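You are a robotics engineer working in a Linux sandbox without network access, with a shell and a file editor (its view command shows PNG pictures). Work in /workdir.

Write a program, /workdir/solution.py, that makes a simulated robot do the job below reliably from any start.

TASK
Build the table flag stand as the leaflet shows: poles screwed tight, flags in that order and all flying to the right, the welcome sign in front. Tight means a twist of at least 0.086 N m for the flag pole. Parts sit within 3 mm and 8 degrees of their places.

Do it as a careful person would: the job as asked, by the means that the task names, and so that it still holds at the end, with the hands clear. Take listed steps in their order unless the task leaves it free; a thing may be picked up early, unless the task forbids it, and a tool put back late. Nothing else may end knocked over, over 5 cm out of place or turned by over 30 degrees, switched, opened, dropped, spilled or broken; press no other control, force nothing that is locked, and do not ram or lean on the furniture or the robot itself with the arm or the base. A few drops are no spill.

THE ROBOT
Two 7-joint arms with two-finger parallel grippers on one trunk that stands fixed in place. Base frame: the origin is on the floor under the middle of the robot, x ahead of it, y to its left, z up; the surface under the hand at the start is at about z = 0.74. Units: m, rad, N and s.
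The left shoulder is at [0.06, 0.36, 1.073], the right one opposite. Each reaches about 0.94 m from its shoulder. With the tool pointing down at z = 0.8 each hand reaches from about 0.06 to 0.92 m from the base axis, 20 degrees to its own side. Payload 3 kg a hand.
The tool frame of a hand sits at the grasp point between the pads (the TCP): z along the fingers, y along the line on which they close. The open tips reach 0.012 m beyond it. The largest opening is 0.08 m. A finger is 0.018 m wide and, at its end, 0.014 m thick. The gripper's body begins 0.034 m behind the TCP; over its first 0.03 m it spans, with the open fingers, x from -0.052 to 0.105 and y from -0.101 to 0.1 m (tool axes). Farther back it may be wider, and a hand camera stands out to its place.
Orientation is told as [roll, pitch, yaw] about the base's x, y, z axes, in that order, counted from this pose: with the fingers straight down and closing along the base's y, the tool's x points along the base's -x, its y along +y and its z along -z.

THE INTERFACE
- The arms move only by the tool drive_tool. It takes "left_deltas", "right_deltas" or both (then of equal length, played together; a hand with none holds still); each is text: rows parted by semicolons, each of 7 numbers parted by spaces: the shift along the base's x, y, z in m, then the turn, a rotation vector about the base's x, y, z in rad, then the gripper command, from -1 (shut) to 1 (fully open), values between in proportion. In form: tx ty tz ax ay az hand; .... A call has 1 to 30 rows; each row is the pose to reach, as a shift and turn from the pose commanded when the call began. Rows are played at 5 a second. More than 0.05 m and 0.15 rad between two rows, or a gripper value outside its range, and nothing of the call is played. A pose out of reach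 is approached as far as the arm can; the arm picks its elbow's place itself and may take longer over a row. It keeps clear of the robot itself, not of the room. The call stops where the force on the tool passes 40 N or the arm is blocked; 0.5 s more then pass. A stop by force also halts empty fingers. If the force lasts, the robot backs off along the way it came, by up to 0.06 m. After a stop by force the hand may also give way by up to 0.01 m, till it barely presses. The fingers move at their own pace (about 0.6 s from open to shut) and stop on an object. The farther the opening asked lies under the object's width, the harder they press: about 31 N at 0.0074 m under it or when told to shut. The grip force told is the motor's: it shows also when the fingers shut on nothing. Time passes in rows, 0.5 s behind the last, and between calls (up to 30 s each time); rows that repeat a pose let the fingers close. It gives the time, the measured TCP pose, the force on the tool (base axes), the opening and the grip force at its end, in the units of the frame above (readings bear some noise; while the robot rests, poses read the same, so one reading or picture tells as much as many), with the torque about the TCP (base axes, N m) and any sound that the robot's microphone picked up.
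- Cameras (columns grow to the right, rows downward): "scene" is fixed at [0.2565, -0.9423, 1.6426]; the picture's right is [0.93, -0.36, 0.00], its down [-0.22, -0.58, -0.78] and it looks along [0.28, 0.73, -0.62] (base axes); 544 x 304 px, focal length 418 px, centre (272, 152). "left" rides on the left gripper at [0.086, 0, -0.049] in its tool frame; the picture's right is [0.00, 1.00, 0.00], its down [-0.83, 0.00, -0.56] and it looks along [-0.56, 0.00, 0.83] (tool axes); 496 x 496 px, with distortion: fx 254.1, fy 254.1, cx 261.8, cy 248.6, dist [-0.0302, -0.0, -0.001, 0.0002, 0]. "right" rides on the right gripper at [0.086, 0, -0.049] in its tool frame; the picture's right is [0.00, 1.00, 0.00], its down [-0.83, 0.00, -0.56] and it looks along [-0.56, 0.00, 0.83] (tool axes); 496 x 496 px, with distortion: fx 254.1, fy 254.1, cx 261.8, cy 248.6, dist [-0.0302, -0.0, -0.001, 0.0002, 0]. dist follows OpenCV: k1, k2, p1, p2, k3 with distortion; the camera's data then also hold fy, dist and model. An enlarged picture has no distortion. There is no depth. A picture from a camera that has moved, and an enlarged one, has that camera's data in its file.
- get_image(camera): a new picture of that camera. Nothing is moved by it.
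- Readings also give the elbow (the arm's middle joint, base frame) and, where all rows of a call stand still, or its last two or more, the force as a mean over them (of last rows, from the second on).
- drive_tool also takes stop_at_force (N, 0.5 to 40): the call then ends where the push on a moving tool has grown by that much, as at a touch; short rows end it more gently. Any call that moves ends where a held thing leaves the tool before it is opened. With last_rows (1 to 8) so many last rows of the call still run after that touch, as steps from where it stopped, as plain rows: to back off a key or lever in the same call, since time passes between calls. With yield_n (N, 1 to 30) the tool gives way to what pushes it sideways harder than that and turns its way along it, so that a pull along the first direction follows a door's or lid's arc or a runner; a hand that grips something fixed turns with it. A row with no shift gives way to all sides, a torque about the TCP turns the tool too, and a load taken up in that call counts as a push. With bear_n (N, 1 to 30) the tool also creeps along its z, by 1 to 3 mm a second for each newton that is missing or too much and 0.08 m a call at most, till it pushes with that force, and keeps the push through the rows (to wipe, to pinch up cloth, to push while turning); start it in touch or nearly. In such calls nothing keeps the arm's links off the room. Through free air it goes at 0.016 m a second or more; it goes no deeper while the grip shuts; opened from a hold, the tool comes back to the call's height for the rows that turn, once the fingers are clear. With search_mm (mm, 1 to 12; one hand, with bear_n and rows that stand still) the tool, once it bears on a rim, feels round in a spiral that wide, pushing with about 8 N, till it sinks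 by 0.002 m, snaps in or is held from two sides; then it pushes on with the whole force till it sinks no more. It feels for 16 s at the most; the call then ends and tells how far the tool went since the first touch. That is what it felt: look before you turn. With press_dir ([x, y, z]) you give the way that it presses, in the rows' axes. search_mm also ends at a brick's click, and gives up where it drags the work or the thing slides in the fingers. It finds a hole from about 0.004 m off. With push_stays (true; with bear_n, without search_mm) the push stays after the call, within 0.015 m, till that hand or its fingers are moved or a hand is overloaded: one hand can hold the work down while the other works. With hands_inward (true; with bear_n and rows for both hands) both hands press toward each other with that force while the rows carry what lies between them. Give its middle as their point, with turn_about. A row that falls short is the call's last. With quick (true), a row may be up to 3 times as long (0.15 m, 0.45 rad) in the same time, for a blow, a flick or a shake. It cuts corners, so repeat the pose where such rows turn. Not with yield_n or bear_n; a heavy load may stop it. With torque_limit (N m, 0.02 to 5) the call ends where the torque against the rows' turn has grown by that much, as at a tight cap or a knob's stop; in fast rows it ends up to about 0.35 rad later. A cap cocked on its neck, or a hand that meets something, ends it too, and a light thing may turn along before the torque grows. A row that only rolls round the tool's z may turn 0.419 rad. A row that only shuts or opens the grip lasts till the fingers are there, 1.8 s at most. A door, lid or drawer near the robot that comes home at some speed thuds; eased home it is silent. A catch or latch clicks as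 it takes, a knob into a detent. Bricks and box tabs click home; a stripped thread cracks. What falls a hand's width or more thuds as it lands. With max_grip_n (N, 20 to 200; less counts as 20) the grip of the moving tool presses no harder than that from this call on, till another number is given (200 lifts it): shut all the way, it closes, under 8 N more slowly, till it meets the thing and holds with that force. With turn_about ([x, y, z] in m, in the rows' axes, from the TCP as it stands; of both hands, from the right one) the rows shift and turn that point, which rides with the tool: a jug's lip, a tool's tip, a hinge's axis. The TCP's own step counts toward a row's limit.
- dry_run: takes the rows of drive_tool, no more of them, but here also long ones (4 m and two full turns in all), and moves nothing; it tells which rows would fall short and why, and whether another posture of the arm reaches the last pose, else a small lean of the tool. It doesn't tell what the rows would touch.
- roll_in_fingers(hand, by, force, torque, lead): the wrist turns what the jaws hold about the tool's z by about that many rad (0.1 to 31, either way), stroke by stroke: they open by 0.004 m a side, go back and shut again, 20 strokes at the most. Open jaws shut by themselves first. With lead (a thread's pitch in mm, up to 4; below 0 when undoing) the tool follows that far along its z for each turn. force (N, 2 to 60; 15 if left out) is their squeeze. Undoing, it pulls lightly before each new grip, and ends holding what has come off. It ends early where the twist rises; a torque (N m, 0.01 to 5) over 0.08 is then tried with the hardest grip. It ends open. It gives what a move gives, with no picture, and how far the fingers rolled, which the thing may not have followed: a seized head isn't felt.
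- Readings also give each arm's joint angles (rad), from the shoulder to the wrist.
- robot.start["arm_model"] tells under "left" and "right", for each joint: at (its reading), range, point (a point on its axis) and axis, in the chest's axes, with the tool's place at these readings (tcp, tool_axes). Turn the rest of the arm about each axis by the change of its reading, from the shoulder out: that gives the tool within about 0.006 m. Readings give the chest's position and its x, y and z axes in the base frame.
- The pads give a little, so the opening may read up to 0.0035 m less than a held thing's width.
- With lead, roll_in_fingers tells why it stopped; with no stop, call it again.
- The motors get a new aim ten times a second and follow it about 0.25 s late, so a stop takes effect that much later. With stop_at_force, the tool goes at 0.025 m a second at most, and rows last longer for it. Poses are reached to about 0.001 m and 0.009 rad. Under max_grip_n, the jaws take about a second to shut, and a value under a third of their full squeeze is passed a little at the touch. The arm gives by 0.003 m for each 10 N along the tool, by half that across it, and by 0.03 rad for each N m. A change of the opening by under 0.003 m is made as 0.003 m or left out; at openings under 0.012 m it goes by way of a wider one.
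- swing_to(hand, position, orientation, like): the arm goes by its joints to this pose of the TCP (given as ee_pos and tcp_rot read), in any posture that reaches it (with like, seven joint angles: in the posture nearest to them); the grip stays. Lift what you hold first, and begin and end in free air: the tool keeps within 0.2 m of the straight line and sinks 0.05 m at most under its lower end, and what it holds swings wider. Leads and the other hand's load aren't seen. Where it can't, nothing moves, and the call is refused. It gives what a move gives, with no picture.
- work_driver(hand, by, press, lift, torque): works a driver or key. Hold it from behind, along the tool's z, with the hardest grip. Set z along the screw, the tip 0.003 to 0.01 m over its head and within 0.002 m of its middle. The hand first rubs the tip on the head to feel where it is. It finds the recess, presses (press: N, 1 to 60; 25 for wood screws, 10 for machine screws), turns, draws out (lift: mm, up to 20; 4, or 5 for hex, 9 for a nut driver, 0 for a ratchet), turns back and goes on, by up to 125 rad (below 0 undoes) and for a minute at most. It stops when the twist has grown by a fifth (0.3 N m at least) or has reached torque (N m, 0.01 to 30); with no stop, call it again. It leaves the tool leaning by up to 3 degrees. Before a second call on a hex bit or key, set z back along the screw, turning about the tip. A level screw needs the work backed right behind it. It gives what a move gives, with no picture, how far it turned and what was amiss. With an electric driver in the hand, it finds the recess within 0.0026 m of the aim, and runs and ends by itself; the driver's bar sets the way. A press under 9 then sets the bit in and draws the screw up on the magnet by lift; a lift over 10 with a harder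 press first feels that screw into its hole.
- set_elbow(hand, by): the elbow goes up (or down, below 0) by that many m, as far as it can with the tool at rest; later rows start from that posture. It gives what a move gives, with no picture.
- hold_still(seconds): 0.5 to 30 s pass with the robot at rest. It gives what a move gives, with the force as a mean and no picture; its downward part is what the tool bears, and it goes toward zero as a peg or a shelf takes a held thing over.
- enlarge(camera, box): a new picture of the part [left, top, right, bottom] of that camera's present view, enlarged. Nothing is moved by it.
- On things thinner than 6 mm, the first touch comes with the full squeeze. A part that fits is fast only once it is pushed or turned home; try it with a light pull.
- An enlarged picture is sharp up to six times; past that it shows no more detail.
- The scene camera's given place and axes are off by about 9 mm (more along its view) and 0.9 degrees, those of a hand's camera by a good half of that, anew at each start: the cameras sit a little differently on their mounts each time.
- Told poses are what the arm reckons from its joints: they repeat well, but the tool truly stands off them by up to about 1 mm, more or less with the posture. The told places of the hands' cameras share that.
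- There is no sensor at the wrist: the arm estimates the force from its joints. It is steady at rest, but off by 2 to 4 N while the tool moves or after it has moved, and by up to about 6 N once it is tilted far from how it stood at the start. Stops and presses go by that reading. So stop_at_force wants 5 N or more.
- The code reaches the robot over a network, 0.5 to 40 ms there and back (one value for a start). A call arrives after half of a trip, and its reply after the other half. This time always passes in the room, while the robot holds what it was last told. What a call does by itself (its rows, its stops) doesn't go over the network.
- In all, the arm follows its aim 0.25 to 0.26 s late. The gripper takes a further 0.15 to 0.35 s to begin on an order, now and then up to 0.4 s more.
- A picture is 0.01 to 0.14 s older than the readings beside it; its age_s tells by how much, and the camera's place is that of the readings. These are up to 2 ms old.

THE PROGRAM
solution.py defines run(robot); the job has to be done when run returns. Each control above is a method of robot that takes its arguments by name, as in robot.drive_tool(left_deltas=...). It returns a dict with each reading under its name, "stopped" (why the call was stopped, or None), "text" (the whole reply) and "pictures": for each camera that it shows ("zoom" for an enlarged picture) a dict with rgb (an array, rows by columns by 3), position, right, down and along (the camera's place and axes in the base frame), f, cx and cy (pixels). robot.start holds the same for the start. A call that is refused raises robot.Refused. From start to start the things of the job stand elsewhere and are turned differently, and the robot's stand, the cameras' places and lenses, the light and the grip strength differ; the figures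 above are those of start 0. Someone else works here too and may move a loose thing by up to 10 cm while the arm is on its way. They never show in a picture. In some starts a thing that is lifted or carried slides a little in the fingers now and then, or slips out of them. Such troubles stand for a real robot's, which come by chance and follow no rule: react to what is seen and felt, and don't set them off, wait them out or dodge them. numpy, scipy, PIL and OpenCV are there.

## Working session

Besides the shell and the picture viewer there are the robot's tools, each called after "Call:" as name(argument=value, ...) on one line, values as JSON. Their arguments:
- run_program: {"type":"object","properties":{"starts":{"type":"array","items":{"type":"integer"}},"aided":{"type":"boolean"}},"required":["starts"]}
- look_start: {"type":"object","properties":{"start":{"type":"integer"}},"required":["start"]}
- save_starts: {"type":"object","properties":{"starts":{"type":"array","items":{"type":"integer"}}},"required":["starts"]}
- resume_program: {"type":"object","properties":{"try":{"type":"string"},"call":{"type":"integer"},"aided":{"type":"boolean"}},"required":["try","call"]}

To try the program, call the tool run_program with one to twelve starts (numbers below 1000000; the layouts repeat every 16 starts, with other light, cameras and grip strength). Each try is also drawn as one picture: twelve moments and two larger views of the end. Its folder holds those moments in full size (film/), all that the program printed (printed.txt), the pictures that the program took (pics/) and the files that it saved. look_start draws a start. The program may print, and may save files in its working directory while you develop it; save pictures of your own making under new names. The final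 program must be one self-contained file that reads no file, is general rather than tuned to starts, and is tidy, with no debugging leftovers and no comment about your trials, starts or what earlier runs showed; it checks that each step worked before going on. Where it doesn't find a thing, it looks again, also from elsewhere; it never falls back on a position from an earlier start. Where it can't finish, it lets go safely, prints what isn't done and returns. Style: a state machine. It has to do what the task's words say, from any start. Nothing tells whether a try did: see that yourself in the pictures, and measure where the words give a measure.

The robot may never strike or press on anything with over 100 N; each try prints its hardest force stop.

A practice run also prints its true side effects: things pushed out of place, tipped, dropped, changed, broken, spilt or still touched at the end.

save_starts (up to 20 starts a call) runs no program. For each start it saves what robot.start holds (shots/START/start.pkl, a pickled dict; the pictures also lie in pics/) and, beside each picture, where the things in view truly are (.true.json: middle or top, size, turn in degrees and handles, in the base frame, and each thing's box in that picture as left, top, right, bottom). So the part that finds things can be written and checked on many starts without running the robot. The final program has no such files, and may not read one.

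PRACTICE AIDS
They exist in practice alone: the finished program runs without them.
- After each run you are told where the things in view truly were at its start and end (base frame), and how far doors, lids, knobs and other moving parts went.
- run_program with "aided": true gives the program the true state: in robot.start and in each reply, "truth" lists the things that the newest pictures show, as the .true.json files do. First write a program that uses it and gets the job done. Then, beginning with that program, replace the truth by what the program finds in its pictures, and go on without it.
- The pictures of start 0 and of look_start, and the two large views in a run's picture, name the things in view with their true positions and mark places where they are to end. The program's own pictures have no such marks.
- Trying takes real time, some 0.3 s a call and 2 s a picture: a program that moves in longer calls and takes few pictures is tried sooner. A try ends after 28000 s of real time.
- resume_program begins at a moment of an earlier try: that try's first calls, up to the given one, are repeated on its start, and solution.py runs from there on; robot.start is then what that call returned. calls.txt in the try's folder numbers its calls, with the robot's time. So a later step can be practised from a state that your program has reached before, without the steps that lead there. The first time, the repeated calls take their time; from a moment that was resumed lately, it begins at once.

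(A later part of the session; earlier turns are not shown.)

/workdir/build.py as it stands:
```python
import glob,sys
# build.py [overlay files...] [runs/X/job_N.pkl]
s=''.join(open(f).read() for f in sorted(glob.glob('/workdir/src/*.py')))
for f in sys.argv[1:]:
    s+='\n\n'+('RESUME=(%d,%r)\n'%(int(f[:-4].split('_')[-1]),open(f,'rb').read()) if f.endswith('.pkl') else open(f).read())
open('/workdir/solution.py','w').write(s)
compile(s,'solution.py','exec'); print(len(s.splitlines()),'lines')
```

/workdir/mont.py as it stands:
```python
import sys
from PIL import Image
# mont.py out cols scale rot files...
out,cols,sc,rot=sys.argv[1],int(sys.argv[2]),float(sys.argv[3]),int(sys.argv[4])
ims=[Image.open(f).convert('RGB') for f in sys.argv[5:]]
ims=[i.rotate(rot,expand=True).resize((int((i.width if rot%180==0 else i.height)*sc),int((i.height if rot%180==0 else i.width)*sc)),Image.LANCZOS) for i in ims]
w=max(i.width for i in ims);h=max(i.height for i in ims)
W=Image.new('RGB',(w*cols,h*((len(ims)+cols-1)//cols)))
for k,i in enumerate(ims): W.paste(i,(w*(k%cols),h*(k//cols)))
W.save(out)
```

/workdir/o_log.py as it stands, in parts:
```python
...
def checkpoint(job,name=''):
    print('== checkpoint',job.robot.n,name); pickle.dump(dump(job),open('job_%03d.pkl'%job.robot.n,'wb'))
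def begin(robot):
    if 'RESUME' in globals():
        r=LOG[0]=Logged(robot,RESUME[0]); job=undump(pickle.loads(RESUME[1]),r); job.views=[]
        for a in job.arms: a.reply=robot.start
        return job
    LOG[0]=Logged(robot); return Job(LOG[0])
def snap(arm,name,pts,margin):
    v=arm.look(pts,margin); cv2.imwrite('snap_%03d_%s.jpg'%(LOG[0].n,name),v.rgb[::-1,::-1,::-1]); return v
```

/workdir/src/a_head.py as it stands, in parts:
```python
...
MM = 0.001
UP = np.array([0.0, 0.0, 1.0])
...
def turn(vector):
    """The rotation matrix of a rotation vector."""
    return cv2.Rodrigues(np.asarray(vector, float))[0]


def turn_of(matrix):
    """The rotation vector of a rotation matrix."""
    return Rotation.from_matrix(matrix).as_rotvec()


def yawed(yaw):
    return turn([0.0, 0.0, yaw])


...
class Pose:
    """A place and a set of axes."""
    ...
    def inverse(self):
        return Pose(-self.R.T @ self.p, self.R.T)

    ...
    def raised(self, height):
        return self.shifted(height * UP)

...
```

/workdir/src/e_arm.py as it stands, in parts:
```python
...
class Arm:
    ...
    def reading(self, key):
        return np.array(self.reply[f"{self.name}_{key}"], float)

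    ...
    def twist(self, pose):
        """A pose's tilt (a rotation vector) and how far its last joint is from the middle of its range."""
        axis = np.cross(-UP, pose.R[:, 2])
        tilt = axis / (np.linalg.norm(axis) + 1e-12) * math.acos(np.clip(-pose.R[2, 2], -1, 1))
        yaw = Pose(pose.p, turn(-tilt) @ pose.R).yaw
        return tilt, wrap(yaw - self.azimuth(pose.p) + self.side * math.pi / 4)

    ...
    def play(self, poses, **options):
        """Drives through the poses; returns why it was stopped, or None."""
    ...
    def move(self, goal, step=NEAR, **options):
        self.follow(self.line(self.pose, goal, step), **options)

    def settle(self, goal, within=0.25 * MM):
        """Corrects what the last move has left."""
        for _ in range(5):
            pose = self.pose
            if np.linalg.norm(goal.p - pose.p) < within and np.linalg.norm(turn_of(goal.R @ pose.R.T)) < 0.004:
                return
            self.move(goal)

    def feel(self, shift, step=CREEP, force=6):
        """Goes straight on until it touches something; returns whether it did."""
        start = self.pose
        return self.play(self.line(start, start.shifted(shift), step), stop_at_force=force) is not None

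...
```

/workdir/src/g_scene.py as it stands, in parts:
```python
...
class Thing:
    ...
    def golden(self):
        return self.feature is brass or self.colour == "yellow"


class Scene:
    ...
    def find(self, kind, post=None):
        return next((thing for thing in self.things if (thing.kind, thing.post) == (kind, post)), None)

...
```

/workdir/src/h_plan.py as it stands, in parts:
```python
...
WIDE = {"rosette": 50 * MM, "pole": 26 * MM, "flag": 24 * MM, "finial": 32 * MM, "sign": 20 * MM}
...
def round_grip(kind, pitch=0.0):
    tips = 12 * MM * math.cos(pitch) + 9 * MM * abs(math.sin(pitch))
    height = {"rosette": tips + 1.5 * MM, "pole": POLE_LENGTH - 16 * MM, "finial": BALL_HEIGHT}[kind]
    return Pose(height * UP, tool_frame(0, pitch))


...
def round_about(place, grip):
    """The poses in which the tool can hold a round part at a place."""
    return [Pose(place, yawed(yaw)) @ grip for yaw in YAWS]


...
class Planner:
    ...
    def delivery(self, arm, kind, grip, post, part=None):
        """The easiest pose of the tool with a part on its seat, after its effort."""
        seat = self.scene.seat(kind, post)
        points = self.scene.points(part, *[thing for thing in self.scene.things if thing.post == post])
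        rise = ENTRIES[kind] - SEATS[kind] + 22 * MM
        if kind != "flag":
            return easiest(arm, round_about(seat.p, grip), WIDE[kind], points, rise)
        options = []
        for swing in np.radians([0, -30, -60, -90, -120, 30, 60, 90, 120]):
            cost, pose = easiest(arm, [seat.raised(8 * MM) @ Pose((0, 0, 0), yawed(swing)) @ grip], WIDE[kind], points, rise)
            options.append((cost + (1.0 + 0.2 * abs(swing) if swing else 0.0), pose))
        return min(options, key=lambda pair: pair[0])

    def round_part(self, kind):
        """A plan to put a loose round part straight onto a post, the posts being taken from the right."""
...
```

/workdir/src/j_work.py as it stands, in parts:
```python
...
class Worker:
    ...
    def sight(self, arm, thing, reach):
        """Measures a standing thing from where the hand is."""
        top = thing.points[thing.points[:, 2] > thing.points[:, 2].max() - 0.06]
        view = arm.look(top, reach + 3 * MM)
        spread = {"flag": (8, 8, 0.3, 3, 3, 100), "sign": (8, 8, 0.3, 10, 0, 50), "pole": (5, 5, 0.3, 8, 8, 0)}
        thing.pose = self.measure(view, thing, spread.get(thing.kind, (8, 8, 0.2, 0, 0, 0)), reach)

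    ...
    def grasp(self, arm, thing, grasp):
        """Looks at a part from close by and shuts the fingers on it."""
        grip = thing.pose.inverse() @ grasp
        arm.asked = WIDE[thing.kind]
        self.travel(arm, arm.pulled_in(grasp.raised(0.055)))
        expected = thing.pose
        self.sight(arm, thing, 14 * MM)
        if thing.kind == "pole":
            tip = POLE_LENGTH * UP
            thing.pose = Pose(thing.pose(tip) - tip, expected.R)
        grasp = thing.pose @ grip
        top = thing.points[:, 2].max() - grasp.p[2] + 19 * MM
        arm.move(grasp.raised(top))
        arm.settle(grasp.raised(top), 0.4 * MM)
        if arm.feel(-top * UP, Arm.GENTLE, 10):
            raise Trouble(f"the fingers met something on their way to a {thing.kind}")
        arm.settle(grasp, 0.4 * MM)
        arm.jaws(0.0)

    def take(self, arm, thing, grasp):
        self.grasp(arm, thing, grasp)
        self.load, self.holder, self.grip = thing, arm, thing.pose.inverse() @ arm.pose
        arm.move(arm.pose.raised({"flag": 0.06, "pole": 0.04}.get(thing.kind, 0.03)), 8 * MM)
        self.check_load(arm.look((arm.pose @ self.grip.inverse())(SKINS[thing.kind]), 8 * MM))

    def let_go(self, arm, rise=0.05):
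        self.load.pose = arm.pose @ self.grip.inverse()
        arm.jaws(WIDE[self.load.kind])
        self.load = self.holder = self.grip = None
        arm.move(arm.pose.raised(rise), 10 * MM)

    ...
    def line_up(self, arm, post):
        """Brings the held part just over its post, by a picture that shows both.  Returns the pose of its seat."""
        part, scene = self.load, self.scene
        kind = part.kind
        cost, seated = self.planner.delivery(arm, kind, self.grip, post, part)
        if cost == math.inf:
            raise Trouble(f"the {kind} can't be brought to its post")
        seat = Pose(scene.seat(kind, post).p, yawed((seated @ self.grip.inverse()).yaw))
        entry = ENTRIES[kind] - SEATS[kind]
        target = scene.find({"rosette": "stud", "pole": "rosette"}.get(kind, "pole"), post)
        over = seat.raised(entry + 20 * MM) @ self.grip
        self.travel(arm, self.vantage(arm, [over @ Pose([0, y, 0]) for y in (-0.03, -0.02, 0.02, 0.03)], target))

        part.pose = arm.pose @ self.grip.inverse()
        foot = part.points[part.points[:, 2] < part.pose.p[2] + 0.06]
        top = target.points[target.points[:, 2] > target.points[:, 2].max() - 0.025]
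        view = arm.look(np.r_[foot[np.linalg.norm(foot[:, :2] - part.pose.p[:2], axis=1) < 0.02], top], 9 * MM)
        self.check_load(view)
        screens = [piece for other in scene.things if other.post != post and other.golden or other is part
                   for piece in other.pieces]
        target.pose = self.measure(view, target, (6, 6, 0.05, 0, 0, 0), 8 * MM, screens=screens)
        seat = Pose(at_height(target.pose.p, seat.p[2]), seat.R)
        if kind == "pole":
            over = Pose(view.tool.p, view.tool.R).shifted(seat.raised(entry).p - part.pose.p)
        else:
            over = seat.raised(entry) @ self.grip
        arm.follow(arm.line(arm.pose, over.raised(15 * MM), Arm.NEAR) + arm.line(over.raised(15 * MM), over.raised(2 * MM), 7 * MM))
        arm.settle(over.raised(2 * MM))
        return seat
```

View /workdir/runs/009_start4/film.png

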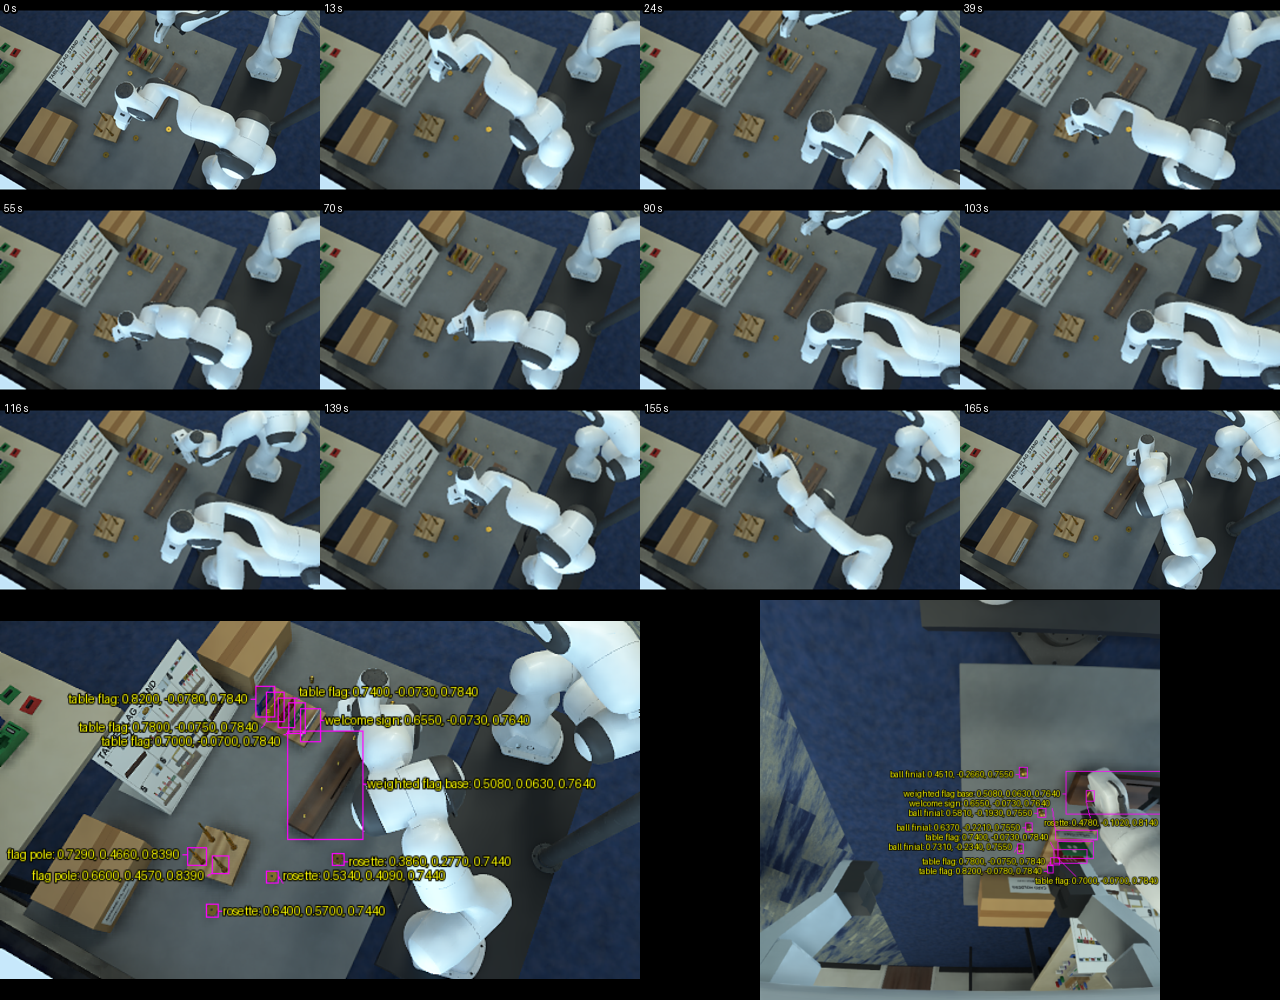

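```bash
cd /workdir; python - <<'E'
import re
def sub(f,a,b):
    s=open(f).read(); assert s.count(a)==1,(f,a,s.count(a)); open(f,'w').write(s.replace(a,b))
sub('src/g_scene.py','''        return self.feature is brass or self.colour == "yellow"''','''        return self.kind in ("stud", "rosette", "pole", "finial") or self.colour == "yellow"''')
sub('src/e_arm.py','''    def settle(self, goal, within=0.25 * MM):
        """Corrects what the last move has left."""
        for _ in range(5):
            pose = self.pose
            if np.linalg.norm(goal.p - pose.p) < within and np.linalg.norm(turn_of(goal.R @ pose.R.T)) < 0.004:
                return
            self.move(goal)
''','''    def settle(self, goal, within=0.3 * MM):
        """Corrects what the last move has left; only a part at a time, since small moves overshoot."""
        for _ in range(5):
            pose = self.pose
            shift, angle = goal.p - pose.p, turn_of(goal.R @ pose.R.T)
            if np.linalg.norm(shift * (1, 1, 0.5)) < within and np.linalg.norm(angle) < 0.004:
                return
            self.move(Pose(pose.p + 0.6 * shift, turn(0.6 * angle) @ pose.R))
''')
E
cat > sub.py <<'E'
def sub(f,a,b):
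    f='/workdir/'+f; s=open(f).read(); assert s.count(a)==1,(f,a,s.count(a)); open(f,'w').write(s.replace(a,b))
E
cat > o_x.py <<'E'
def run(robot):
    global VERB
    job=begin(robot); sc=job.scene
    VERB=True
    for _ in range(4):
        p=job.planner.round_part('rosette'); print('plan',p.cost,p.arm.name,p.post,p.thing.pose.p)
        job.take(p.arm,p.thing,p.grasp); arm=p.arm
        seat=job.line_up(arm,p.post)
        hit=arm.feel(-0.008*UP); print('hit',hit)
        if not hit: arm.feel((seat.p[2]+0.0005-(arm.pose@job.grip.inverse()).p[2])*UP,0.002)
        job.let_go(arm); p.thing.post=p.post; p.thing.pose=Pose(seat.p); sc.find('stud',p.post).pose=Pose(seat.p)
        job.sight(arm,p.thing,0.004); VERB=False
    checkpoint(job); VERB=True
    p=job.planner.round_part('pole'); arm=p.arm
    job.take(p.arm,p.thing,p.grasp)
    seat=job.line_up(arm,p.post); checkpoint(job)
    print('hit',arm.feel(-0.012*UP)); checkpoint(job)
    snap(arm,'pole',seat.p,0.025)
E
python build.py o_log.py o_x.py runs/009_start4/job_068.pkl
```

```text
1324 lines
```

Call:
resume_program(try="009_start4", call=68)

```text
start 4: the program crashed; ended at 153 s after 19 calls; force stops 0; side effects: flag rosette is still touched; picture: runs/010_start4/film.png
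truly, at the start (base frame, m): weighted flag base middle [0.508, 0.063, 0.764], turned -94.0 degrees; rosette middle [0.769, 0.058, 0.744], turned 90.0 degrees; table flag middle [0.82, -0.078, 0.784], turned -94.0 degrees; ball finial middle [0.637, -0.221, 0.755], turned -29.0 degrees; rosette middle [0.64, 0.57, 0.744], turned -47.0 degrees; table flag middle [0.78, -0.075, 0.784], turned -94.0 degrees; ball finial middle [0.581, -0.193, 0.755], turned 134.0 degrees; rosette middle [0.534, 0.409, 0.744], turned 35.0 degrees; table flag middle [0.74, -0.073, 0.784], turned -94.0 degrees; ball finial middle [0.731, -0.234, 0.755], turned 157.0 degrees; rosette middle [0.386, 0.277, 0.744], turned 59.0 degrees; table flag middle [0.7, -0.07, 0.784], turned -94.0 degrees; ball finial middle [0.451, -0.266, 0.755], turned 25.0 degrees; welcome sign middle [0.655, -0.073, 0.764], turned -94.0 degrees; flag pole middle [0.66, 0.457, 0.839], turned 98.0 degrees; flag pole middle [0.729, 0.466, 0.839], turned 98.0 degrees
truly, at the end (base frame, m): weighted flag base middle [0.508, 0.063, 0.764], turned -94.0 degrees; rosette middle [0.769, 0.058, 0.775], turned 90.0 degrees; table flag middle [0.82, -0.078, 0.784], turned -94.0 degrees; ball finial middle [0.637, -0.221, 0.755], turned -29.0 degrees; rosette middle [0.64, 0.57, 0.744], turned -47.0 degrees; table flag middle [0.78, -0.075, 0.784], turned -94.0 degrees; ball finial middle [0.581, -0.193, 0.755], turned 134.0 degrees; rosette middle [0.534, 0.409, 0.744], turned 35.0 degrees; table flag middle [0.74, -0.073, 0.784], turned -94.0 degrees; ball finial middle [0.731, -0.234, 0.755], turned 157.0 degrees; rosette middle [0.386, 0.277, 0.744], turned 59.0 degrees; table flag middle [0.7, -0.07, 0.784],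 turned -94.0 degrees; ball finial middle [0.451, -0.266, 0.755], turned 25.0 degrees; welcome sign middle [0.655, -0.073, 0.764], turned -94.0 degrees; flag pole middle [0.66, 0.457, 0.839], turned 98.0 degrees; flag pole middle [0.729, 0.466, 0.839], turned 98.0 degrees
plan 2.1378087533531493 left 3 [0.77 0.06 0.74]
  #69 drive l n22  p[524.3, 235.6, 1002.5] F[-0.9, -1.8, -0.4] T[0.1, -0.13, 0.12] op49.9 g0  
  #70 drive l n22  p[747.1, 72.3, 824.4] F[-1.5, -0.2, 0.8] T[-0.24, -0.26, 0.06] op49.9 g0  
  #71 drive l n4  p[768.1, 57.7, 809.5] F[0.3, -1.2, 0.1] T[-0.03, 0.04, 0.09] op49.9 g0  
  fit_072_0 q0.96 d[ 1.53  1.01 -0.04] r[-0. -0.  0.]
  #73 drive l n4  p[768.8, 57.8, 767.8] F[0.0, -2.3, -1.2] T[0.1, 0.02, 0.08] op49.9 g0  
  #74 drive l n2  p[768.7, 57.9, 767.7] F[0.3, -2.0, -1.6] T[0.07, 0.04, 0.07] op49.9 g0  
  #75 drive l n2  p[768.7, 57.9, 767.7] F[0.3, -2.1, -1.5] T[0.08, 0.04, 0.05] op49.9 g0  
  #76 drive l n2  p[768.9, 58.6, 767.6] F[-0.3, -1.2, -1.7] T[-0.01, -0.05, 0.06] op49.9 g0  
  #77 drive l n2  p[768.9, 58.6, 767.8] F[-0.3, -1.2, -1.7] T[-0.02, -0.06, 0.07] op49.9 g0  
  #78 drive l n2  p[768.8, 58.7, 767.9] F[0.2, -1.8, -1.5] T[0.06, 0.01, 0.04] op49.9 g0  
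  #79 drive l n4 {'stop_at_force': 10} p[769.3, 58.5, 753.9] F[-0.1, -0.4, 0.7] T[-0.11, 0.09, 0.07] op49.9 g0  
  #80 drive l n2  p[768.8, 58.8, 753.1] F[-0.5, -0.5, 0.0] T[-0.09, -0.02, 0.1] op49.9 g0  
  #81 drive l n2  p[768.7, 58.7, 753.0] F[-0.6, -0.3, -0.6] T[-0.15, -0.05, 0.07] op49.9 g0  
  #82 drive l n2  p[769.3, 58.2, 754.0] F[-0.3, -0.5, -1.1] T[-0.14, 0.02, -0.05] op49.9 g0  
  #83 drive l n2  p[769.3, 58.2, 752.9] F[0.1, -0.7, -0.6] T[-0.07, 0.05, 0.01] op49.9 g0  
  #84 drive l n2  p[768.6, 58.0, 753.0] F[0.3, -0.4, -0.4] T[-0.11, 0.03, -0.06] op49.9 g0  
  #85 drive l n5  p[768.5, 58.1, 753.4] F[-0.3, -0.3, -0.4] T[-0.16, -0.01, -0.06] op33.1 g37  
  #86 drive l n5  p[768.9, 57.9, 783.8] F[-1.3, 0.0, -1.1] T[-0.14, -0.17, -0.14] op33.1 g37  
  fit_087_1 q0.92 d[-0.   -0.36 -0.95] r[ 2. -3. -0.]
Traceback (most recent call last):
  File "solution.py", line 1311, in run
    seat=job.line_up(arm,p.post)
  File "solution.py", line 1153, in line_up
    raise Trouble(f"the {kind} can't be brought to its post")
<run_path>.Trouble: the rosette can't be brought to its post
```

```bash
cd /workdir; python - <<'E'
from sub import sub
sub('src/e_arm.py','''    def settle(self, goal, within=0.3 * MM):
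        """Corrects what the last move has left; only a part at a time, since small moves overshoot."""
        for _ in range(5):
            pose = self.pose
            shift, angle = goal.p - pose.p, turn_of(goal.R @ pose.R.T)
            if np.linalg.norm(shift * (1, 1, 0.5)) < within and np.linalg.norm(angle) < 0.004:
                return
            self.move(Pose(pose.p + 0.6 * shift, turn(0.6 * angle) @ pose.R))
''','''    def settle(self, goal, within=0.4 * MM, point=(0, 0, 0)):
        """Corrects what the last move has left at a point of the tool; by halves, since small moves overshoot."""
        for _ in range(4):
            pose = self.pose
            angle = turn_of(goal.R @ pose.R.T)
            if np.linalg.norm((goal(point) - pose(point)) * (1, 1, 0.5)) < within and np.linalg.norm(angle) < 0.008:
                return
            self.move(Pose(pose.p + 0.6 * (goal.p - pose.p), turn(0.6 * angle) @ pose.R))
''')
sub('src/j_work.py','''        arm.settle(grasp.raised(top), 0.4 * MM)
''','')
sub('src/j_work.py','arm.settle(grasp, 0.4 * MM)','arm.settle(grasp, 0.6 * MM)')
sub('src/j_work.py','arm.settle(over.raised(2 * MM))','arm.settle(over.raised(2 * MM), point=self.grip.inverse().p)')
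sub('src/h_plan.py','tips + 1.5 * MM','tips + 2 * MM')
sub('src/h_plan.py','round_about(seat.p, grip), WIDE[kind], points, rise)','round_about(seat.p + 3 * MM * UP, grip), WIDE[kind], points, rise)')
E
python build.py o_log.py o_x.py runs/009_start4/job_068.pkl
```

```text
1323 lines
```

Call:
resume_program(try="009_start4", call=68)

```text
start 4: the program ran to its end; ended at 298 s after 97 calls; force stops 0; side effects: flag pole is still touched; picture: runs/011_start4/film.png
truly, at the start (base frame, m): weighted flag base middle [0.508, 0.063, 0.764], turned -94.0 degrees; rosette middle [0.769, 0.058, 0.744], turned 90.0 degrees; table flag middle [0.82, -0.078, 0.784], turned -94.0 degrees; ball finial middle [0.637, -0.221, 0.755], turned -29.0 degrees; rosette middle [0.64, 0.57, 0.744], turned -47.0 degrees; table flag middle [0.78, -0.075, 0.784], turned -94.0 degrees; ball finial middle [0.581, -0.193, 0.755], turned 134.0 degrees; rosette middle [0.534, 0.409, 0.744], turned 35.0 degrees; table flag middle [0.74, -0.073, 0.784], turned -94.0 degrees; ball finial middle [0.731, -0.234, 0.755], turned 157.0 degrees; rosette middle [0.386, 0.277, 0.744], turned 59.0 degrees; table flag middle [0.7, -0.07, 0.784], turned -94.0 degrees; ball finial middle [0.451, -0.266, 0.755], turned 25.0 degrees; welcome sign middle [0.655, -0.073, 0.764], turned -94.0 degrees; flag pole middle [0.66, 0.457, 0.839], turned 98.0 degrees; flag pole middle [0.729, 0.466, 0.839], turned 98.0 degrees
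truly, at the end (base frame, m): weighted flag base middle [0.508, 0.063, 0.764], turned -94.0 degrees; rosette middle [0.506, -0.087, 0.774], turned 120.0 degrees; table flag middle [0.82, -0.078, 0.784], turned -94.0 degrees; ball finial middle [0.637, -0.221, 0.755], turned -29.0 degrees; rosette middle [0.526, 0.213, 0.774], turned -47.0 degrees; table flag middle [0.78, -0.075, 0.784], turned -94.0 degrees; ball finial middle [0.581, -0.193, 0.755], turned 134.0 degrees; rosette middle [0.52, 0.113, 0.774], turned -26.0 degrees; table flag middle [0.74, -0.073, 0.784], turned -94.0 degrees; ball finial middle [0.731, -0.234, 0.755], turned 157.0 degrees; rosette middle [0.513, 0.013, 0.774], turned 53.0 degrees; table flag middle [0.7, -0.07, 0.784], turned -94.0 degrees; ball finial middle [0.451, -0.266, 0.755], turned 25.0 degrees; welcome sign middle [0.655, -0.073, 0.764], turned -94.0 degrees; flag pole middle [0.506, -0.086, 0.881], turned 51.0 degrees; flag pole middle [0.729, 0.466, 0.839], turned 98.0 degrees
.19  0.05] r[ 1. -2. -0.]
  fit_140_17 q1.00 d[-0.13 -0.    0.15] r[-1.  1.  0.]
  fit_140_18 q0.98 d[1.27 0.71 0.  ] r[ 0. -0. -0.]
  #142 drive l n8 {'stop_at_force': 6} p[527.0, 212.1, 797.3] F[-0.7, -1.0, -0.6] T[0.01, -0.19, 0.06] op32.2 g37  
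hit False
  #143 drive l n7 {'stop_at_force': 6} p[526.9, 212.3, 784.5] F[0.7, -0.7, -0.2] T[-0.02, -0.05, 0.02] op32.2 g36  
  fit_146_19 q0.99 d[-0.47  0.42 -0.08] r[-0. -0.  0.]
== checkpoint 146 
  #147 drive l n22  p[658.5, 455.4, 992.1] F[-0.6, -1.4, 1.2] T[0.04, -0.06, 0.09] op26.4 g0  
  #148 drive l n3  p[659.2, 455.2, 970.2] F[-0.6, -0.6, -0.2] T[0.0, -0.01, 0.09] op26.4 g0  
  fit_149_20 q0.99 d[0.22 2.66 0.06] r[ 8.  7. -0.]
  #150 drive l n3  p[659.4, 457.1, 949.9] F[-1.4, -0.4, -0.9] T[0.0, -0.14, 0.12] op26.4 g0  
  #151 drive l n9 {'stop_at_force': 10} p[659.6, 457.2, 915.6] F[0.6, -0.6, -1.0] T[0.07, 0.12, 0.0] op26.4 g0  
  #152 drive l n2  p[660.3, 456.3, 915.2] F[0.8, -1.2, -1.3] T[0.13, 0.02, -0.05] op26.4 g0  
  #153 drive l n5  p[660.2, 456.2, 915.1] F[0.7, -1.2, -1.3] T[0.11, 0.05, -0.05] op5.5 g37  
  #154 drive l n6  p[659.7, 455.8, 955.4] F[0.0, -1.3, -2.2] T[0.05, 0.04, -0.01] op5.5 g37  
  fit_155_21 q0.96 d[0.26 0.02 0.22] r[-2. -5. -0.]
  #156 drive l n22  p[554.0, -10.0, 1165.2] F[0.1, 0.4, -0.1] T[-0.2, -0.07, 0.11] op5.5 g37  
  #157 drive l n13  p[536.2, -87.4, 978.2] F[-0.8, -0.1, -2.2] T[-0.02, 0.01, -0.05] op5.5 g37  
  fit_158_22 q0.96 d[-0.36  0.02  0.26] r[-0.  3.  0.]
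  fit_158_23 q0.98 d[-0.12  0.41 -0.  ] r[-0.  0.  0.]
  #159 drive l n5  p[507.3, -87.8, 960.6] F[-0.2, -0.7, -1.9] T[-0.03, -0.03, 0.03] op5.5 g36  
  #160 drive l n2  p[507.3, -87.7, 960.6] F[-0.2, -0.6, -1.9] T[-0.04, -0.03, 0.05] op5.5 g37  
  #161 drive l n2  p[506.3, -88.0, 961.7] F[0.5, -0.2, -2.0] T[-0.11, 0.02, 0.02] op5.5 g37  
  #162 drive l n2  p[506.4, -88.1, 960.0] F[-0.5, -0.7, -1.6] T[-0.06, -0.09, 0.06] op5.5 g37  
  #163 drive l n2  p[507.0, -86.8, 960.9] F[-0.9, -1.1, -1.9] T[-0.05, -0.15, 0.05] op5.5 g37  
== checkpoint 163 
  #164 drive l n12 {'stop_at_force': 6} p[506.7, -87.0, 958.0] F[-0.4, -1.7, -2.1] T[-0.07, -0.02, 0.1] op5.5 g37 stopped in row 7 (left hand): the force on the tool changed by as much as was asked; the commanded pose now lies on the row's line, as far along as the tool got {'stopped in row 7 (left hand)': "the force on the tool changed by as much as was asked; the commanded pose now lies on the row's line, as far along as the tool got"}
hit True
== checkpoint 164
```

```bash
cd /workdir; cat runs/011_start4/printed.txt | head -60; python mont.py v/a.png 3 1 0 runs/011_start4/snap*.jpg runs/011_start4/fit_158_22.jpg runs/011_start4/fit_158_23.jpg
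```

```text
plan 1.681454779739366 left 3 [0.77 0.06 0.74]
  #69 drive l n22  p[524.2, 235.5, 1002.5] F[-1.0, -1.9, -0.9] T[0.12, -0.08, 0.13] op49.9 g0  
  #70 drive l n22  p[747.1, 72.9, 824.9] F[-1.3, 0.0, 0.9] T[-0.2, -0.17, 0.11] op49.9 g0  
  #71 drive l n4  p[767.7, 57.9, 809.2] F[0.3, -1.5, 0.2] T[0.02, 0.04, 0.1] op49.9 g0  
  fit_072_0 q0.96 d[ 1.33  1.13 -0.05] r[-0.  0. -0.]
  #73 drive l n4  p[768.5, 58.0, 768.1] F[-1.0, -0.6, -1.2] T[0.01, -0.11, 0.02] op49.9 g0  
  #74 drive l n4 {'stop_at_force': 10} p[769.1, 57.9, 754.2] F[0.9, -2.1, -1.2] T[0.12, 0.03, 0.05] op49.9 g0  
  #75 drive l n5  p[768.7, 58.1, 753.7] F[0.9, -1.4, -1.2] T[0.03, 0.05, 0.0] op33.1 g37  
  #76 drive l n5  p[769.0, 57.9, 783.8] F[1.0, -2.3, -2.3] T[0.09, 0.07, -0.02] op33.1 g37  
  fit_077_1 q0.93 d[-0.22 -0.11 -0.3 ] r[ 1. -2. -0.]
  #78 drive l n22  p[531.1, -72.9, 1036.8] F[0.1, -1.4, -0.2] T[0.01, 0.01, -0.04] op33.1 g36  
  #79 drive l n11  p[530.6, -72.7, 823.2] F[1.7, -0.7, -0.7] T[0.02, 0.12, -0.01] op33.1 g37  
  fit_080_2 q1.00 d[-0.24  0.03  0.19] r[-1.  8.  0.]
  fit_080_3 q1.00 d[1.6  0.69 0.  ] r[0. 0. 0.]
  #81 drive l n5  p[506.8, -87.4, 804.7] F[-0.2, -0.9, -0.8] T[-0.05, -0.04, -0.02] op33.1 g37  
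  #82 drive l n2  p[506.8, -87.5, 804.7] F[-0.2, -1.0, -0.7] T[-0.07, -0.04, -0.02] op33.1 g37  
  #83 drive l n2  p[505.2, -86.9, 804.8] F[-0.1, -0.4, -0.9] T[-0.11, -0.02, -0.02] op33.1 g37  
  #84 drive l n2  p[506.2, -86.5, 805.4] F[-0.5, -1.6, -2.6] T[0.01, -0.09, -0.02] op33.1 g37  
  #85 drive l n2  p[506.8, -87.4, 805.3] F[-1.0, -0.8, -2.7] T[-0.02, -0.08, 0.01] op33.1 g37  
  #86 drive l n8 {'stop_at_force': 6} p[506.2, -87.9, 797.2] F[0.5, 0.8, -2.5] T[-0.13, 0.09, 0.06] op33.1 g37  
hit False
  #87 drive l n7 {'stop_at_force': 6} p[506.7, -87.5, 784.1] F[-0.7, -0.9, 0.0] T[0.08, -0.02, -0.01] op33.1 g37  
  #88 drive l n5  p[506.7, -87.5, 784.2] F[-0.8, -0.9, 0.5] T[0.06, -0.04, 0.0] op50.2 g0  
  #89 drive l n6  p[505.8, -87.4, 833.4] F[0.4, -0.5, -1.3] T[-0.12, -0.02, -0.04] op50.2 g0  
  fit_090_4 q0.99 d[ 0.17  0.04 -0.08] r[-0. -0. -0.]
plan 2.2707730886409525 left 2 [0.39 0.28 0.74]
  fit_093_5 q0.97 d[ 1.48 -0.02 -0.05] r[-0. -0. -0.]
  #95 drive l n4 {'stop_at_force': 10} p[386.2, 277.6, 754.5] F[-0.9, -2.4, -0.2] T[0.15, -0.05, 0.12] op50.2 g0  
  fit_098_6 q1.00 d[-0.22 -0.08  0.11] r[ 3.  1. -0.]
  fit_101_7 q1.00 d[ 0.13 -0.03 -0.1 ] r[-2.  0.  0.]
  fit_101_8 q0.99 d[1.52 0.46 0.  ] r[ 0. -0. -0.]
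  #103 drive l n8 {'stop_at_force': 6} p[513.0, 12.2, 798.4] F[-0.6, -0.9, -0.1] T[0.06, -0.12, 0.01] op31.0 g37  
hit False
  #104 drive l n7 {'stop_at_force': 6} p[513.5, 12.5, 785.0] F[-0.8, -1.2, 0.2] T[0.01, -0.16, 0.06] op31.0 g37  
  fit_107_9 q1.00 d[-0.03  0.02 -0.07] r[-0. -0.  0.]
plan 2.8030526732705647 left 1 [0.53 0.41 0.74]
  fit_110_10 q0.96 d[ 2.01  2.05 -0.05] r[-0.  0. -0.]
  #112 drive l n4 {'stop_at_force': 10} p[534.5, 409.3, 754.4] F[0.1, -0.4, -0.4] T[-0.18, -0.04, 0.02] op49.9 g0  
  fit_116_11 q1.00 d[-0.97 -0.39  0.67] r[1. 6. 0.]
  fit_119_12 q1.00 d[ 0.19 -0.08 -0.25] r[-1. -7.  0.]
  fit_119_13 q0.97 d[1.46 0.46 0.  ] r[ 0. -0. -0.]
  #125 drive l n8 {'stop_at_force': 6} p[520.6, 112.8, 797.4] F[0.3, -2.3, -0.4] T[0.12, -0.07, 0.15] op32.5 g38  
hit False
  #126 drive l n7 {'stop_at_force': 6} p[520.6, 113.3, 785.1] F[0.6, -1.6, -1.0] T[-0.04, 0.01, 0.15] op32.5 g37  
  fit_129_14 q0.98 d[-0.04  0.84 -0.08] r[-0. -0. -0.]
plan 3.5377909781474424 left 0 [0.64 0.57 0.74]
  fit_132_15 q0.95 d[ 2.77  3.05 -0.05] r[-0. -0. -0.]
  #134 drive l n4 {'stop_at_force': 10} p[640.2, 570.3, 754.5] F[1.2, -0.6, 0.2] T[-0.15, 0.05, 0.08] op49.6 g0  
  fit_137_16 q1.00 d[-0.29  0.19  0.05] r[ 1. -2. -0.]
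  fit_140_17 q1.00 d[-0.13 -0.    0.15] r[-1.  1.  0.]
  fit_140_18 q0.98 d[1.27 0.71 0.  ] r[ 0. -0. -0.]
  #142 drive l n8 {'stop_at_force': 6} p[527.0, 212.1, 797.3] F[-0.7, -1.0, -0.6] T[0.01, -0.19, 0.06] op32.2 g37  
hit False
  #143 drive l n7 {'stop_at_force': 6} p[526.9, 212.3, 784.5] F[0.7, -0.7, -0.2] T[-0.02, -0.05, 0.02] op32.2 g36  
  fit_146_19 q0.99 d[-0.47  0.42 -0.08] r[-0. -0.  0.]
== checkpoint 146 
  #147 drive l n22  p[658.5, 455.4, 992.1] F[-0.6, -1.4, 1.2] T[0.04, -0.06, 0.09] op26.4 g0  
  #148 drive l n3  p[659.2, 455.2, 970.2] F[-0.6, -0.6, -0.2] T[0.0, -0.01, 0.09] op26.4 g0  
  fit_149_20 q0.99 d[0.22 2.66 0.06] r[ 8.  7. -0.]
  #150 drive l n3  p[659.4, 457.1, 949.9] F[-1.4, -0.4, -0.9] T[0.0, -0.14, 0.12] op26.4 g0  
```

View /workdir/v/a.png

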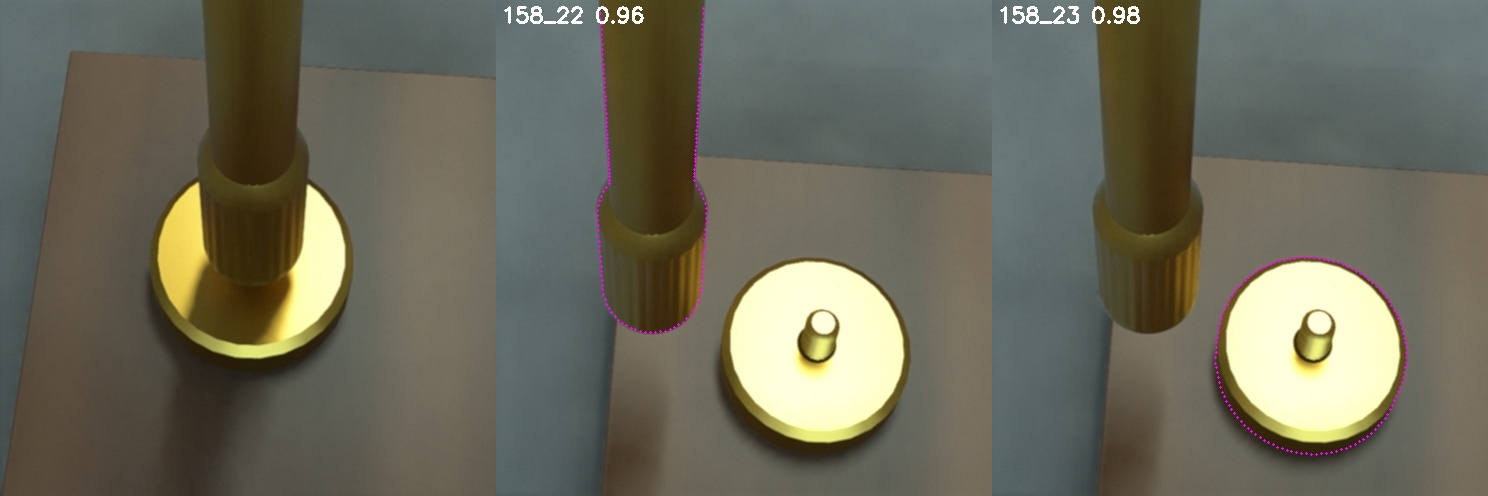

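```bash
cd /workdir; cat > o_x.py <<'E'
def run(robot):
    global VERB
    job=begin(robot); sc=job.scene; VERB=True; arm=job.holder; robot=job.robot
    seat=sc.seat('pole',3)
    arm.play([arm.pose]*6,bear_n=5)
    p=arm.pose; print('twist',arm.twist(p), arm.reading('joint angles'))
    for k in range(3):
        p=arm.pose
        arm.play([p@Pose((0,0,0),yawed(0.14*i)) for i in range(1,6)],bear_n=5,torque_limit=0.12)
    snap(arm,'pole',seat.p,0.025)
    for k in range(6):
        arm.reply=robot.roll_in_fingers(hand=arm.name,by=12.5,force=30,torque=0.12,lead=1.0)
        print(arm.reply['text'][:200] if k else arm.reply['text'])
        snap(arm,'pole',seat.p,0.025)
E
python build.py o_log.py o_x.py runs/011_start4/job_164.pkl
```

```text
1319 lines
```

Call:
resume_program(try="011_start4", call=164)

```text
start 4: the program ran to its end; ended at 603 s after 17 calls; force stops 0; side effects: none; picture: runs/012_start4/film.png
truly, at the start (base frame, m): weighted flag base middle [0.508, 0.063, 0.764], turned -94.0 degrees; rosette middle [0.769, 0.058, 0.744], turned 90.0 degrees; table flag middle [0.82, -0.078, 0.784], turned -94.0 degrees; ball finial middle [0.637, -0.221, 0.755], turned -29.0 degrees; rosette middle [0.64, 0.57, 0.744], turned -47.0 degrees; table flag middle [0.78, -0.075, 0.784], turned -94.0 degrees; ball finial middle [0.581, -0.193, 0.755], turned 134.0 degrees; rosette middle [0.534, 0.409, 0.744], turned 35.0 degrees; table flag middle [0.74, -0.073, 0.784], turned -94.0 degrees; ball finial middle [0.731, -0.234, 0.755], turned 157.0 degrees; rosette middle [0.386, 0.277, 0.744], turned 59.0 degrees; table flag middle [0.7, -0.07, 0.784], turned -94.0 degrees; ball finial middle [0.451, -0.266, 0.755], turned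 25.0 degrees; welcome sign middle [0.655, -0.073, 0.764], turned -94.0 degrees; flag pole middle [0.66, 0.457, 0.839], turned 98.0 degrees; flag pole middle [0.729, 0.466, 0.839], turned 98.0 degrees
truly, at the end (base frame, m): weighted flag base middle [0.508, 0.063, 0.764], turned -94.0 degrees; rosette middle [0.505, -0.087, 0.774], turned 119.0 degrees; table flag middle [0.82, -0.078, 0.784], turned -94.0 degrees; ball finial middle [0.637, -0.221, 0.755], turned -29.0 degrees; rosette middle [0.526, 0.212, 0.774], turned -47.0 degrees; table flag middle [0.78, -0.075, 0.784], turned -94.0 degrees; ball finial middle [0.581, -0.193, 0.755], turned 134.0 degrees; rosette middle [0.52, 0.113, 0.774], turned -26.0 degrees; table flag middle [0.74, -0.073, 0.784], turned -94.0 degrees; ball finial middle [0.731, -0.234, 0.755], turned 157.0 degrees; rosette middle [0.512, 0.012, 0.774], turned 53.0 degrees; table flag middle [0.7, -0.07, 0.784], turned -94.0 degrees; ball finial middle [0.451, -0.266, 0.755], turned 25.0 degrees; welcome sign middle [0.655, -0.073, 0.764], turned -94.0 degrees; flag pole middle [0.505, -0.087, 0.871], turned 35.0 degrees; flag pole middle [0.729, 0.466, 0.839], turned 98.0 degrees
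-0.73, -0.95]
right_wrist_torque: [0.09, -0.03, -0.08]
right_opening: 0.08
right_grasp_force: 0.1
right_joint angles: [2.218, 1.185, -2.714, 2.583, 0.396, 1.698, -0.705]
right_elbow: [-0.072, -0.128, 1.2621]
chest position: [-0.0001, -0.0001, 1.073]
chest axes: [[1.0, 0.0, 0.0], [0.0, 1.0, 0.0], [0.0, 0.0, 1.0]]
fingers rolled: 12.497
strokes: 5
  #172 roll_ l n1 {'by': 12.5, 'force': 30, 'torque': 0.12, 'lead': 1.0} p[507.4, -86.2, 948.4] F[-0.5, -2.0, -0.9] T[0.21, -0.07, -0.04] op12.5 g0  {'fingers rolled': 12.497, 'strokes': 5}
clock: 403.1
left_ee_pos: [0.5074, -0.0862, 0.9484]
left_tcp_rot: [-0.012, 0.018, 3.091]
left_contact_force: [-0.5, -2.0, -0.9]
left_mean force: [-0.7, -2.22, -0.53]
left_wrist_torque: [0.21, -0.07, -
  #174 roll_ l n1 {'by': 12.5, 'force': 30, 'torque': 0.12, 'lead': 1.0} p[507.4, -86.6, 949.3] F[-0.4, -1.5, -0.8] T[0.14, -0.01, -0.04] op12.5 g0 the twist at the wrist rose to the torque asked for {'fingers rolled': 5.847, 'strokes': 6}
clock: 456.0
left_ee_pos: [0.5074, -0.0866, 0.9493]
left_tcp_rot: [0.0, -0.021, 0.325]
left_contact_force: [-0.4, -1.5, -0.8]
left_mean force: [-0.48, -1.49, -0.79]
left_wrist_torque: [0.14, -0.01, -0
  #176 roll_ l n1 {'by': 12.5, 'force': 30, 'torque': 0.12, 'lead': 1.0} p[508.4, -85.8, 949.7] F[0.9, -0.4, -0.3] T[-0.01, 0.2, -0.04] op12.5 g0 the twist at the wrist rose to the torque asked for {'fingers rolled': 6.126, 'strokes': 7}
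clock: 505.2
left_ee_pos: [0.5084, -0.0858, 0.9497]
left_tcp_rot: [-0.002, -0.019, 0.331]
left_contact_force: [0.9, -0.4, -0.3]
left_mean force: [0.99, -0.49, -0.35]
left_wrist_torque: [-0.01, 0.2, -0
  #178 roll_ l n1 {'by': 12.5, 'force': 30, 'torque': 0.12, 'lead': 1.0} p[505.1, -87.0, 949.3] F[-0.1, -0.5, -1.5] T[-0.03, -0.04, 0.01] op12.5 g0 the twist at the wrist rose to the torque asked for {'fingers rolled': 9.983, 'strokes': 8}
clock: 572.7
left_ee_pos: [0.5051, -0.087, 0.9493]
left_tcp_rot: [0.005, -0.017, 0.129]
left_contact_force: [-0.1, -0.5, -1.5]
left_mean force: [-0.25, -0.39, -1.52]
left_wrist_torque: [-0.03, -0.04, 
  #180 roll_ l n1 {'by': 12.5, 'force': 30, 'torque': 0.12, 'lead': 1.0} p[504.6, -89.2, 949.0] F[0.2, -0.6, -1.4] T[-0.14, -0.08, 0.01] op12.5 g0 the twist at the wrist rose to the torque asked for {'fingers rolled': 5.096, 'strokes': 4}
clock: 602.6
left_ee_pos: [0.5046, -0.0892, 0.949]
left_tcp_rot: [0.0, 0.012, -1.845]
left_contact_force: [0.2, -0.6, -1.4]
left_mean force: [0.2, -0.74, -1.41]
left_wrist_torque: [-0.14, -0.08, 0.01]
```

```bash
cd /workdir; head -48 runs/012_start4/printed.txt | cut -c1-330; python mont.py v/a.png 4 0.7 0 runs/012_start4/snap*.jpg
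```

```text
  #165 drive l n6 {'bear_n': 5} p[506.6, -87.6, 952.1] F[-1.4, -1.5, 3.7] T[-0.07, -0.23, 0.1] op5.5 g37  
twist (array([ 0.01, -0.  ,  0.  ]), -0.0003646419519633959) [ 0.04  0.54  0.84  1.84 -0.48  0.98 -0.48]
  #166 drive l n5 {'bear_n': 5, 'torque_limit': 0.12} p[506.3, -87.7, 952.0] F[-4.0, 0.0, 4.8] T[0.11, 0.07, -0.06] op5.5 g37  
  #167 drive l n5 {'bear_n': 5, 'torque_limit': 0.12} p[505.8, -87.3, 952.1] F[-1.6, -2.5, -1.1] T[0.01, -0.01, 0.02] op5.5 g37 stopped in row 4 (left hand): the torque grew by the amount asked; the commanded pose is now the measured one {'stopped in row 4 (left hand)': 'the torque grew by the amount asked; the commanded pose is
  #168 drive l n5 {'bear_n': 5, 'torque_limit': 0.12} p[505.7, -87.0, 952.0] F[-2.6, 2.8, 2.7] T[-0.13, 0.06, -0.01] op5.5 g37  
  #170 roll_ l n1 {'by': 12.5, 'force': 30, 'torque': 0.12, 'lead': 1.0} p[506.2, -87.1, 950.1] F[-0.3, 0.6, -0.3] T[-0.26, 0.03, -0.01] op12.5 g0  {'fingers rolled': 12.497, 'strokes': 5}
clock: 352.9
left_ee_pos: [0.5062, -0.0871, 0.9501]
left_tcp_rot: [-0.004, 0.012, 3.026]
left_contact_force: [-0.3, 0.6, -0.3]
left_mean force: [-0.22, 0.5, -1.23]
left_wrist_torque: [-0.26, 0.03, -0.01]
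left_opening: 0.0125
left_grasp_force: 0.1
left_joint angles: [0.038, 0.536, 0.841, 1.861, -0.499, 0.958, -2.152]
left_elbow: [0.2661, 0.2908, 1.3159]
right_ee_pos: [0.2995, -0.3999, 1.179]
right_tcp_rot: [-0.002, 0.002, 0.005]
right_contact_force: [0.3, -0.8, -0.8]
right_mean force: [0.33, -0.73, -0.95]
right_wrist_torque: [0.09, -0.03, -0.08]
right_opening: 0.08
right_grasp_force: 0.1
right_joint angles: [2.218, 1.185, -2.714, 2.583, 0.396, 1.698, -0.705]
right_elbow: [-0.072, -0.128, 1.2621]
chest position: [-0.0001, -0.0001, 1.073]
chest axes: [[1.0, 0.0, 0.0], [0.0, 1.0, 0.0], [0.0, 0.0, 1.0]]
fingers rolled: 12.497
strokes: 5
  #172 roll_ l n1 {'by': 12.5, 'force': 30, 'torque': 0.12, 'lead': 1.0} p[507.4, -86.2, 948.4] F[-0.5, -2.0, -0.9] T[0.21, -0.07, -0.04] op12.5 g0  {'fingers rolled': 12.497, 'strokes': 5}
clock: 403.1
left_ee_pos: [0.5074, -0.0862, 0.9484]
left_tcp_rot: [-0.012, 0.018, 3.091]
left_contact_force: [-0.5, -2.0, -0.9]
left_mean force: [-0.7, -2.22, -0.53]
left_wrist_torque: [0.21, -0.07, -
  #174 roll_ l n1 {'by': 12.5, 'force': 30, 'torque': 0.12, 'lead': 1.0} p[507.4, -86.6, 949.3] F[-0.4, -1.5, -0.8] T[0.14, -0.01, -0.04] op12.5 g0 the twist at the wrist rose to the torque asked for {'fingers rolled': 5.847, 'strokes': 6}
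clock: 456.0
left_ee_pos: [0.5074, -0.0866, 0.9493]
left_tcp_rot: [0.0, -0.021, 0.325]
left_contact_force: [-0.4, -1.5, -0.8]
left_mean force: [-0.48, -1.49, -0.79]
left_wrist_torque: [0.14, -0.01, -0
  #176 roll_ l n1 {'by': 12.5, 'force': 30, 'torque': 0.12, 'lead': 1.0} p[508.4, -85.8, 949.7] F[0.9, -0.4, -0.3] T[-0.01, 0.2, -0.04] op12.5 g0 the twist at the wrist rose to the torque asked for {'fingers rolled': 6.126, 'strokes': 7}
clock: 505.2
left_ee_pos: [0.5084, -0.0858, 0.9497]
left_tcp_rot: [-0.002, -0.019, 0.331]
left_contact_force: [0.9, -0.4, -0.3]
```

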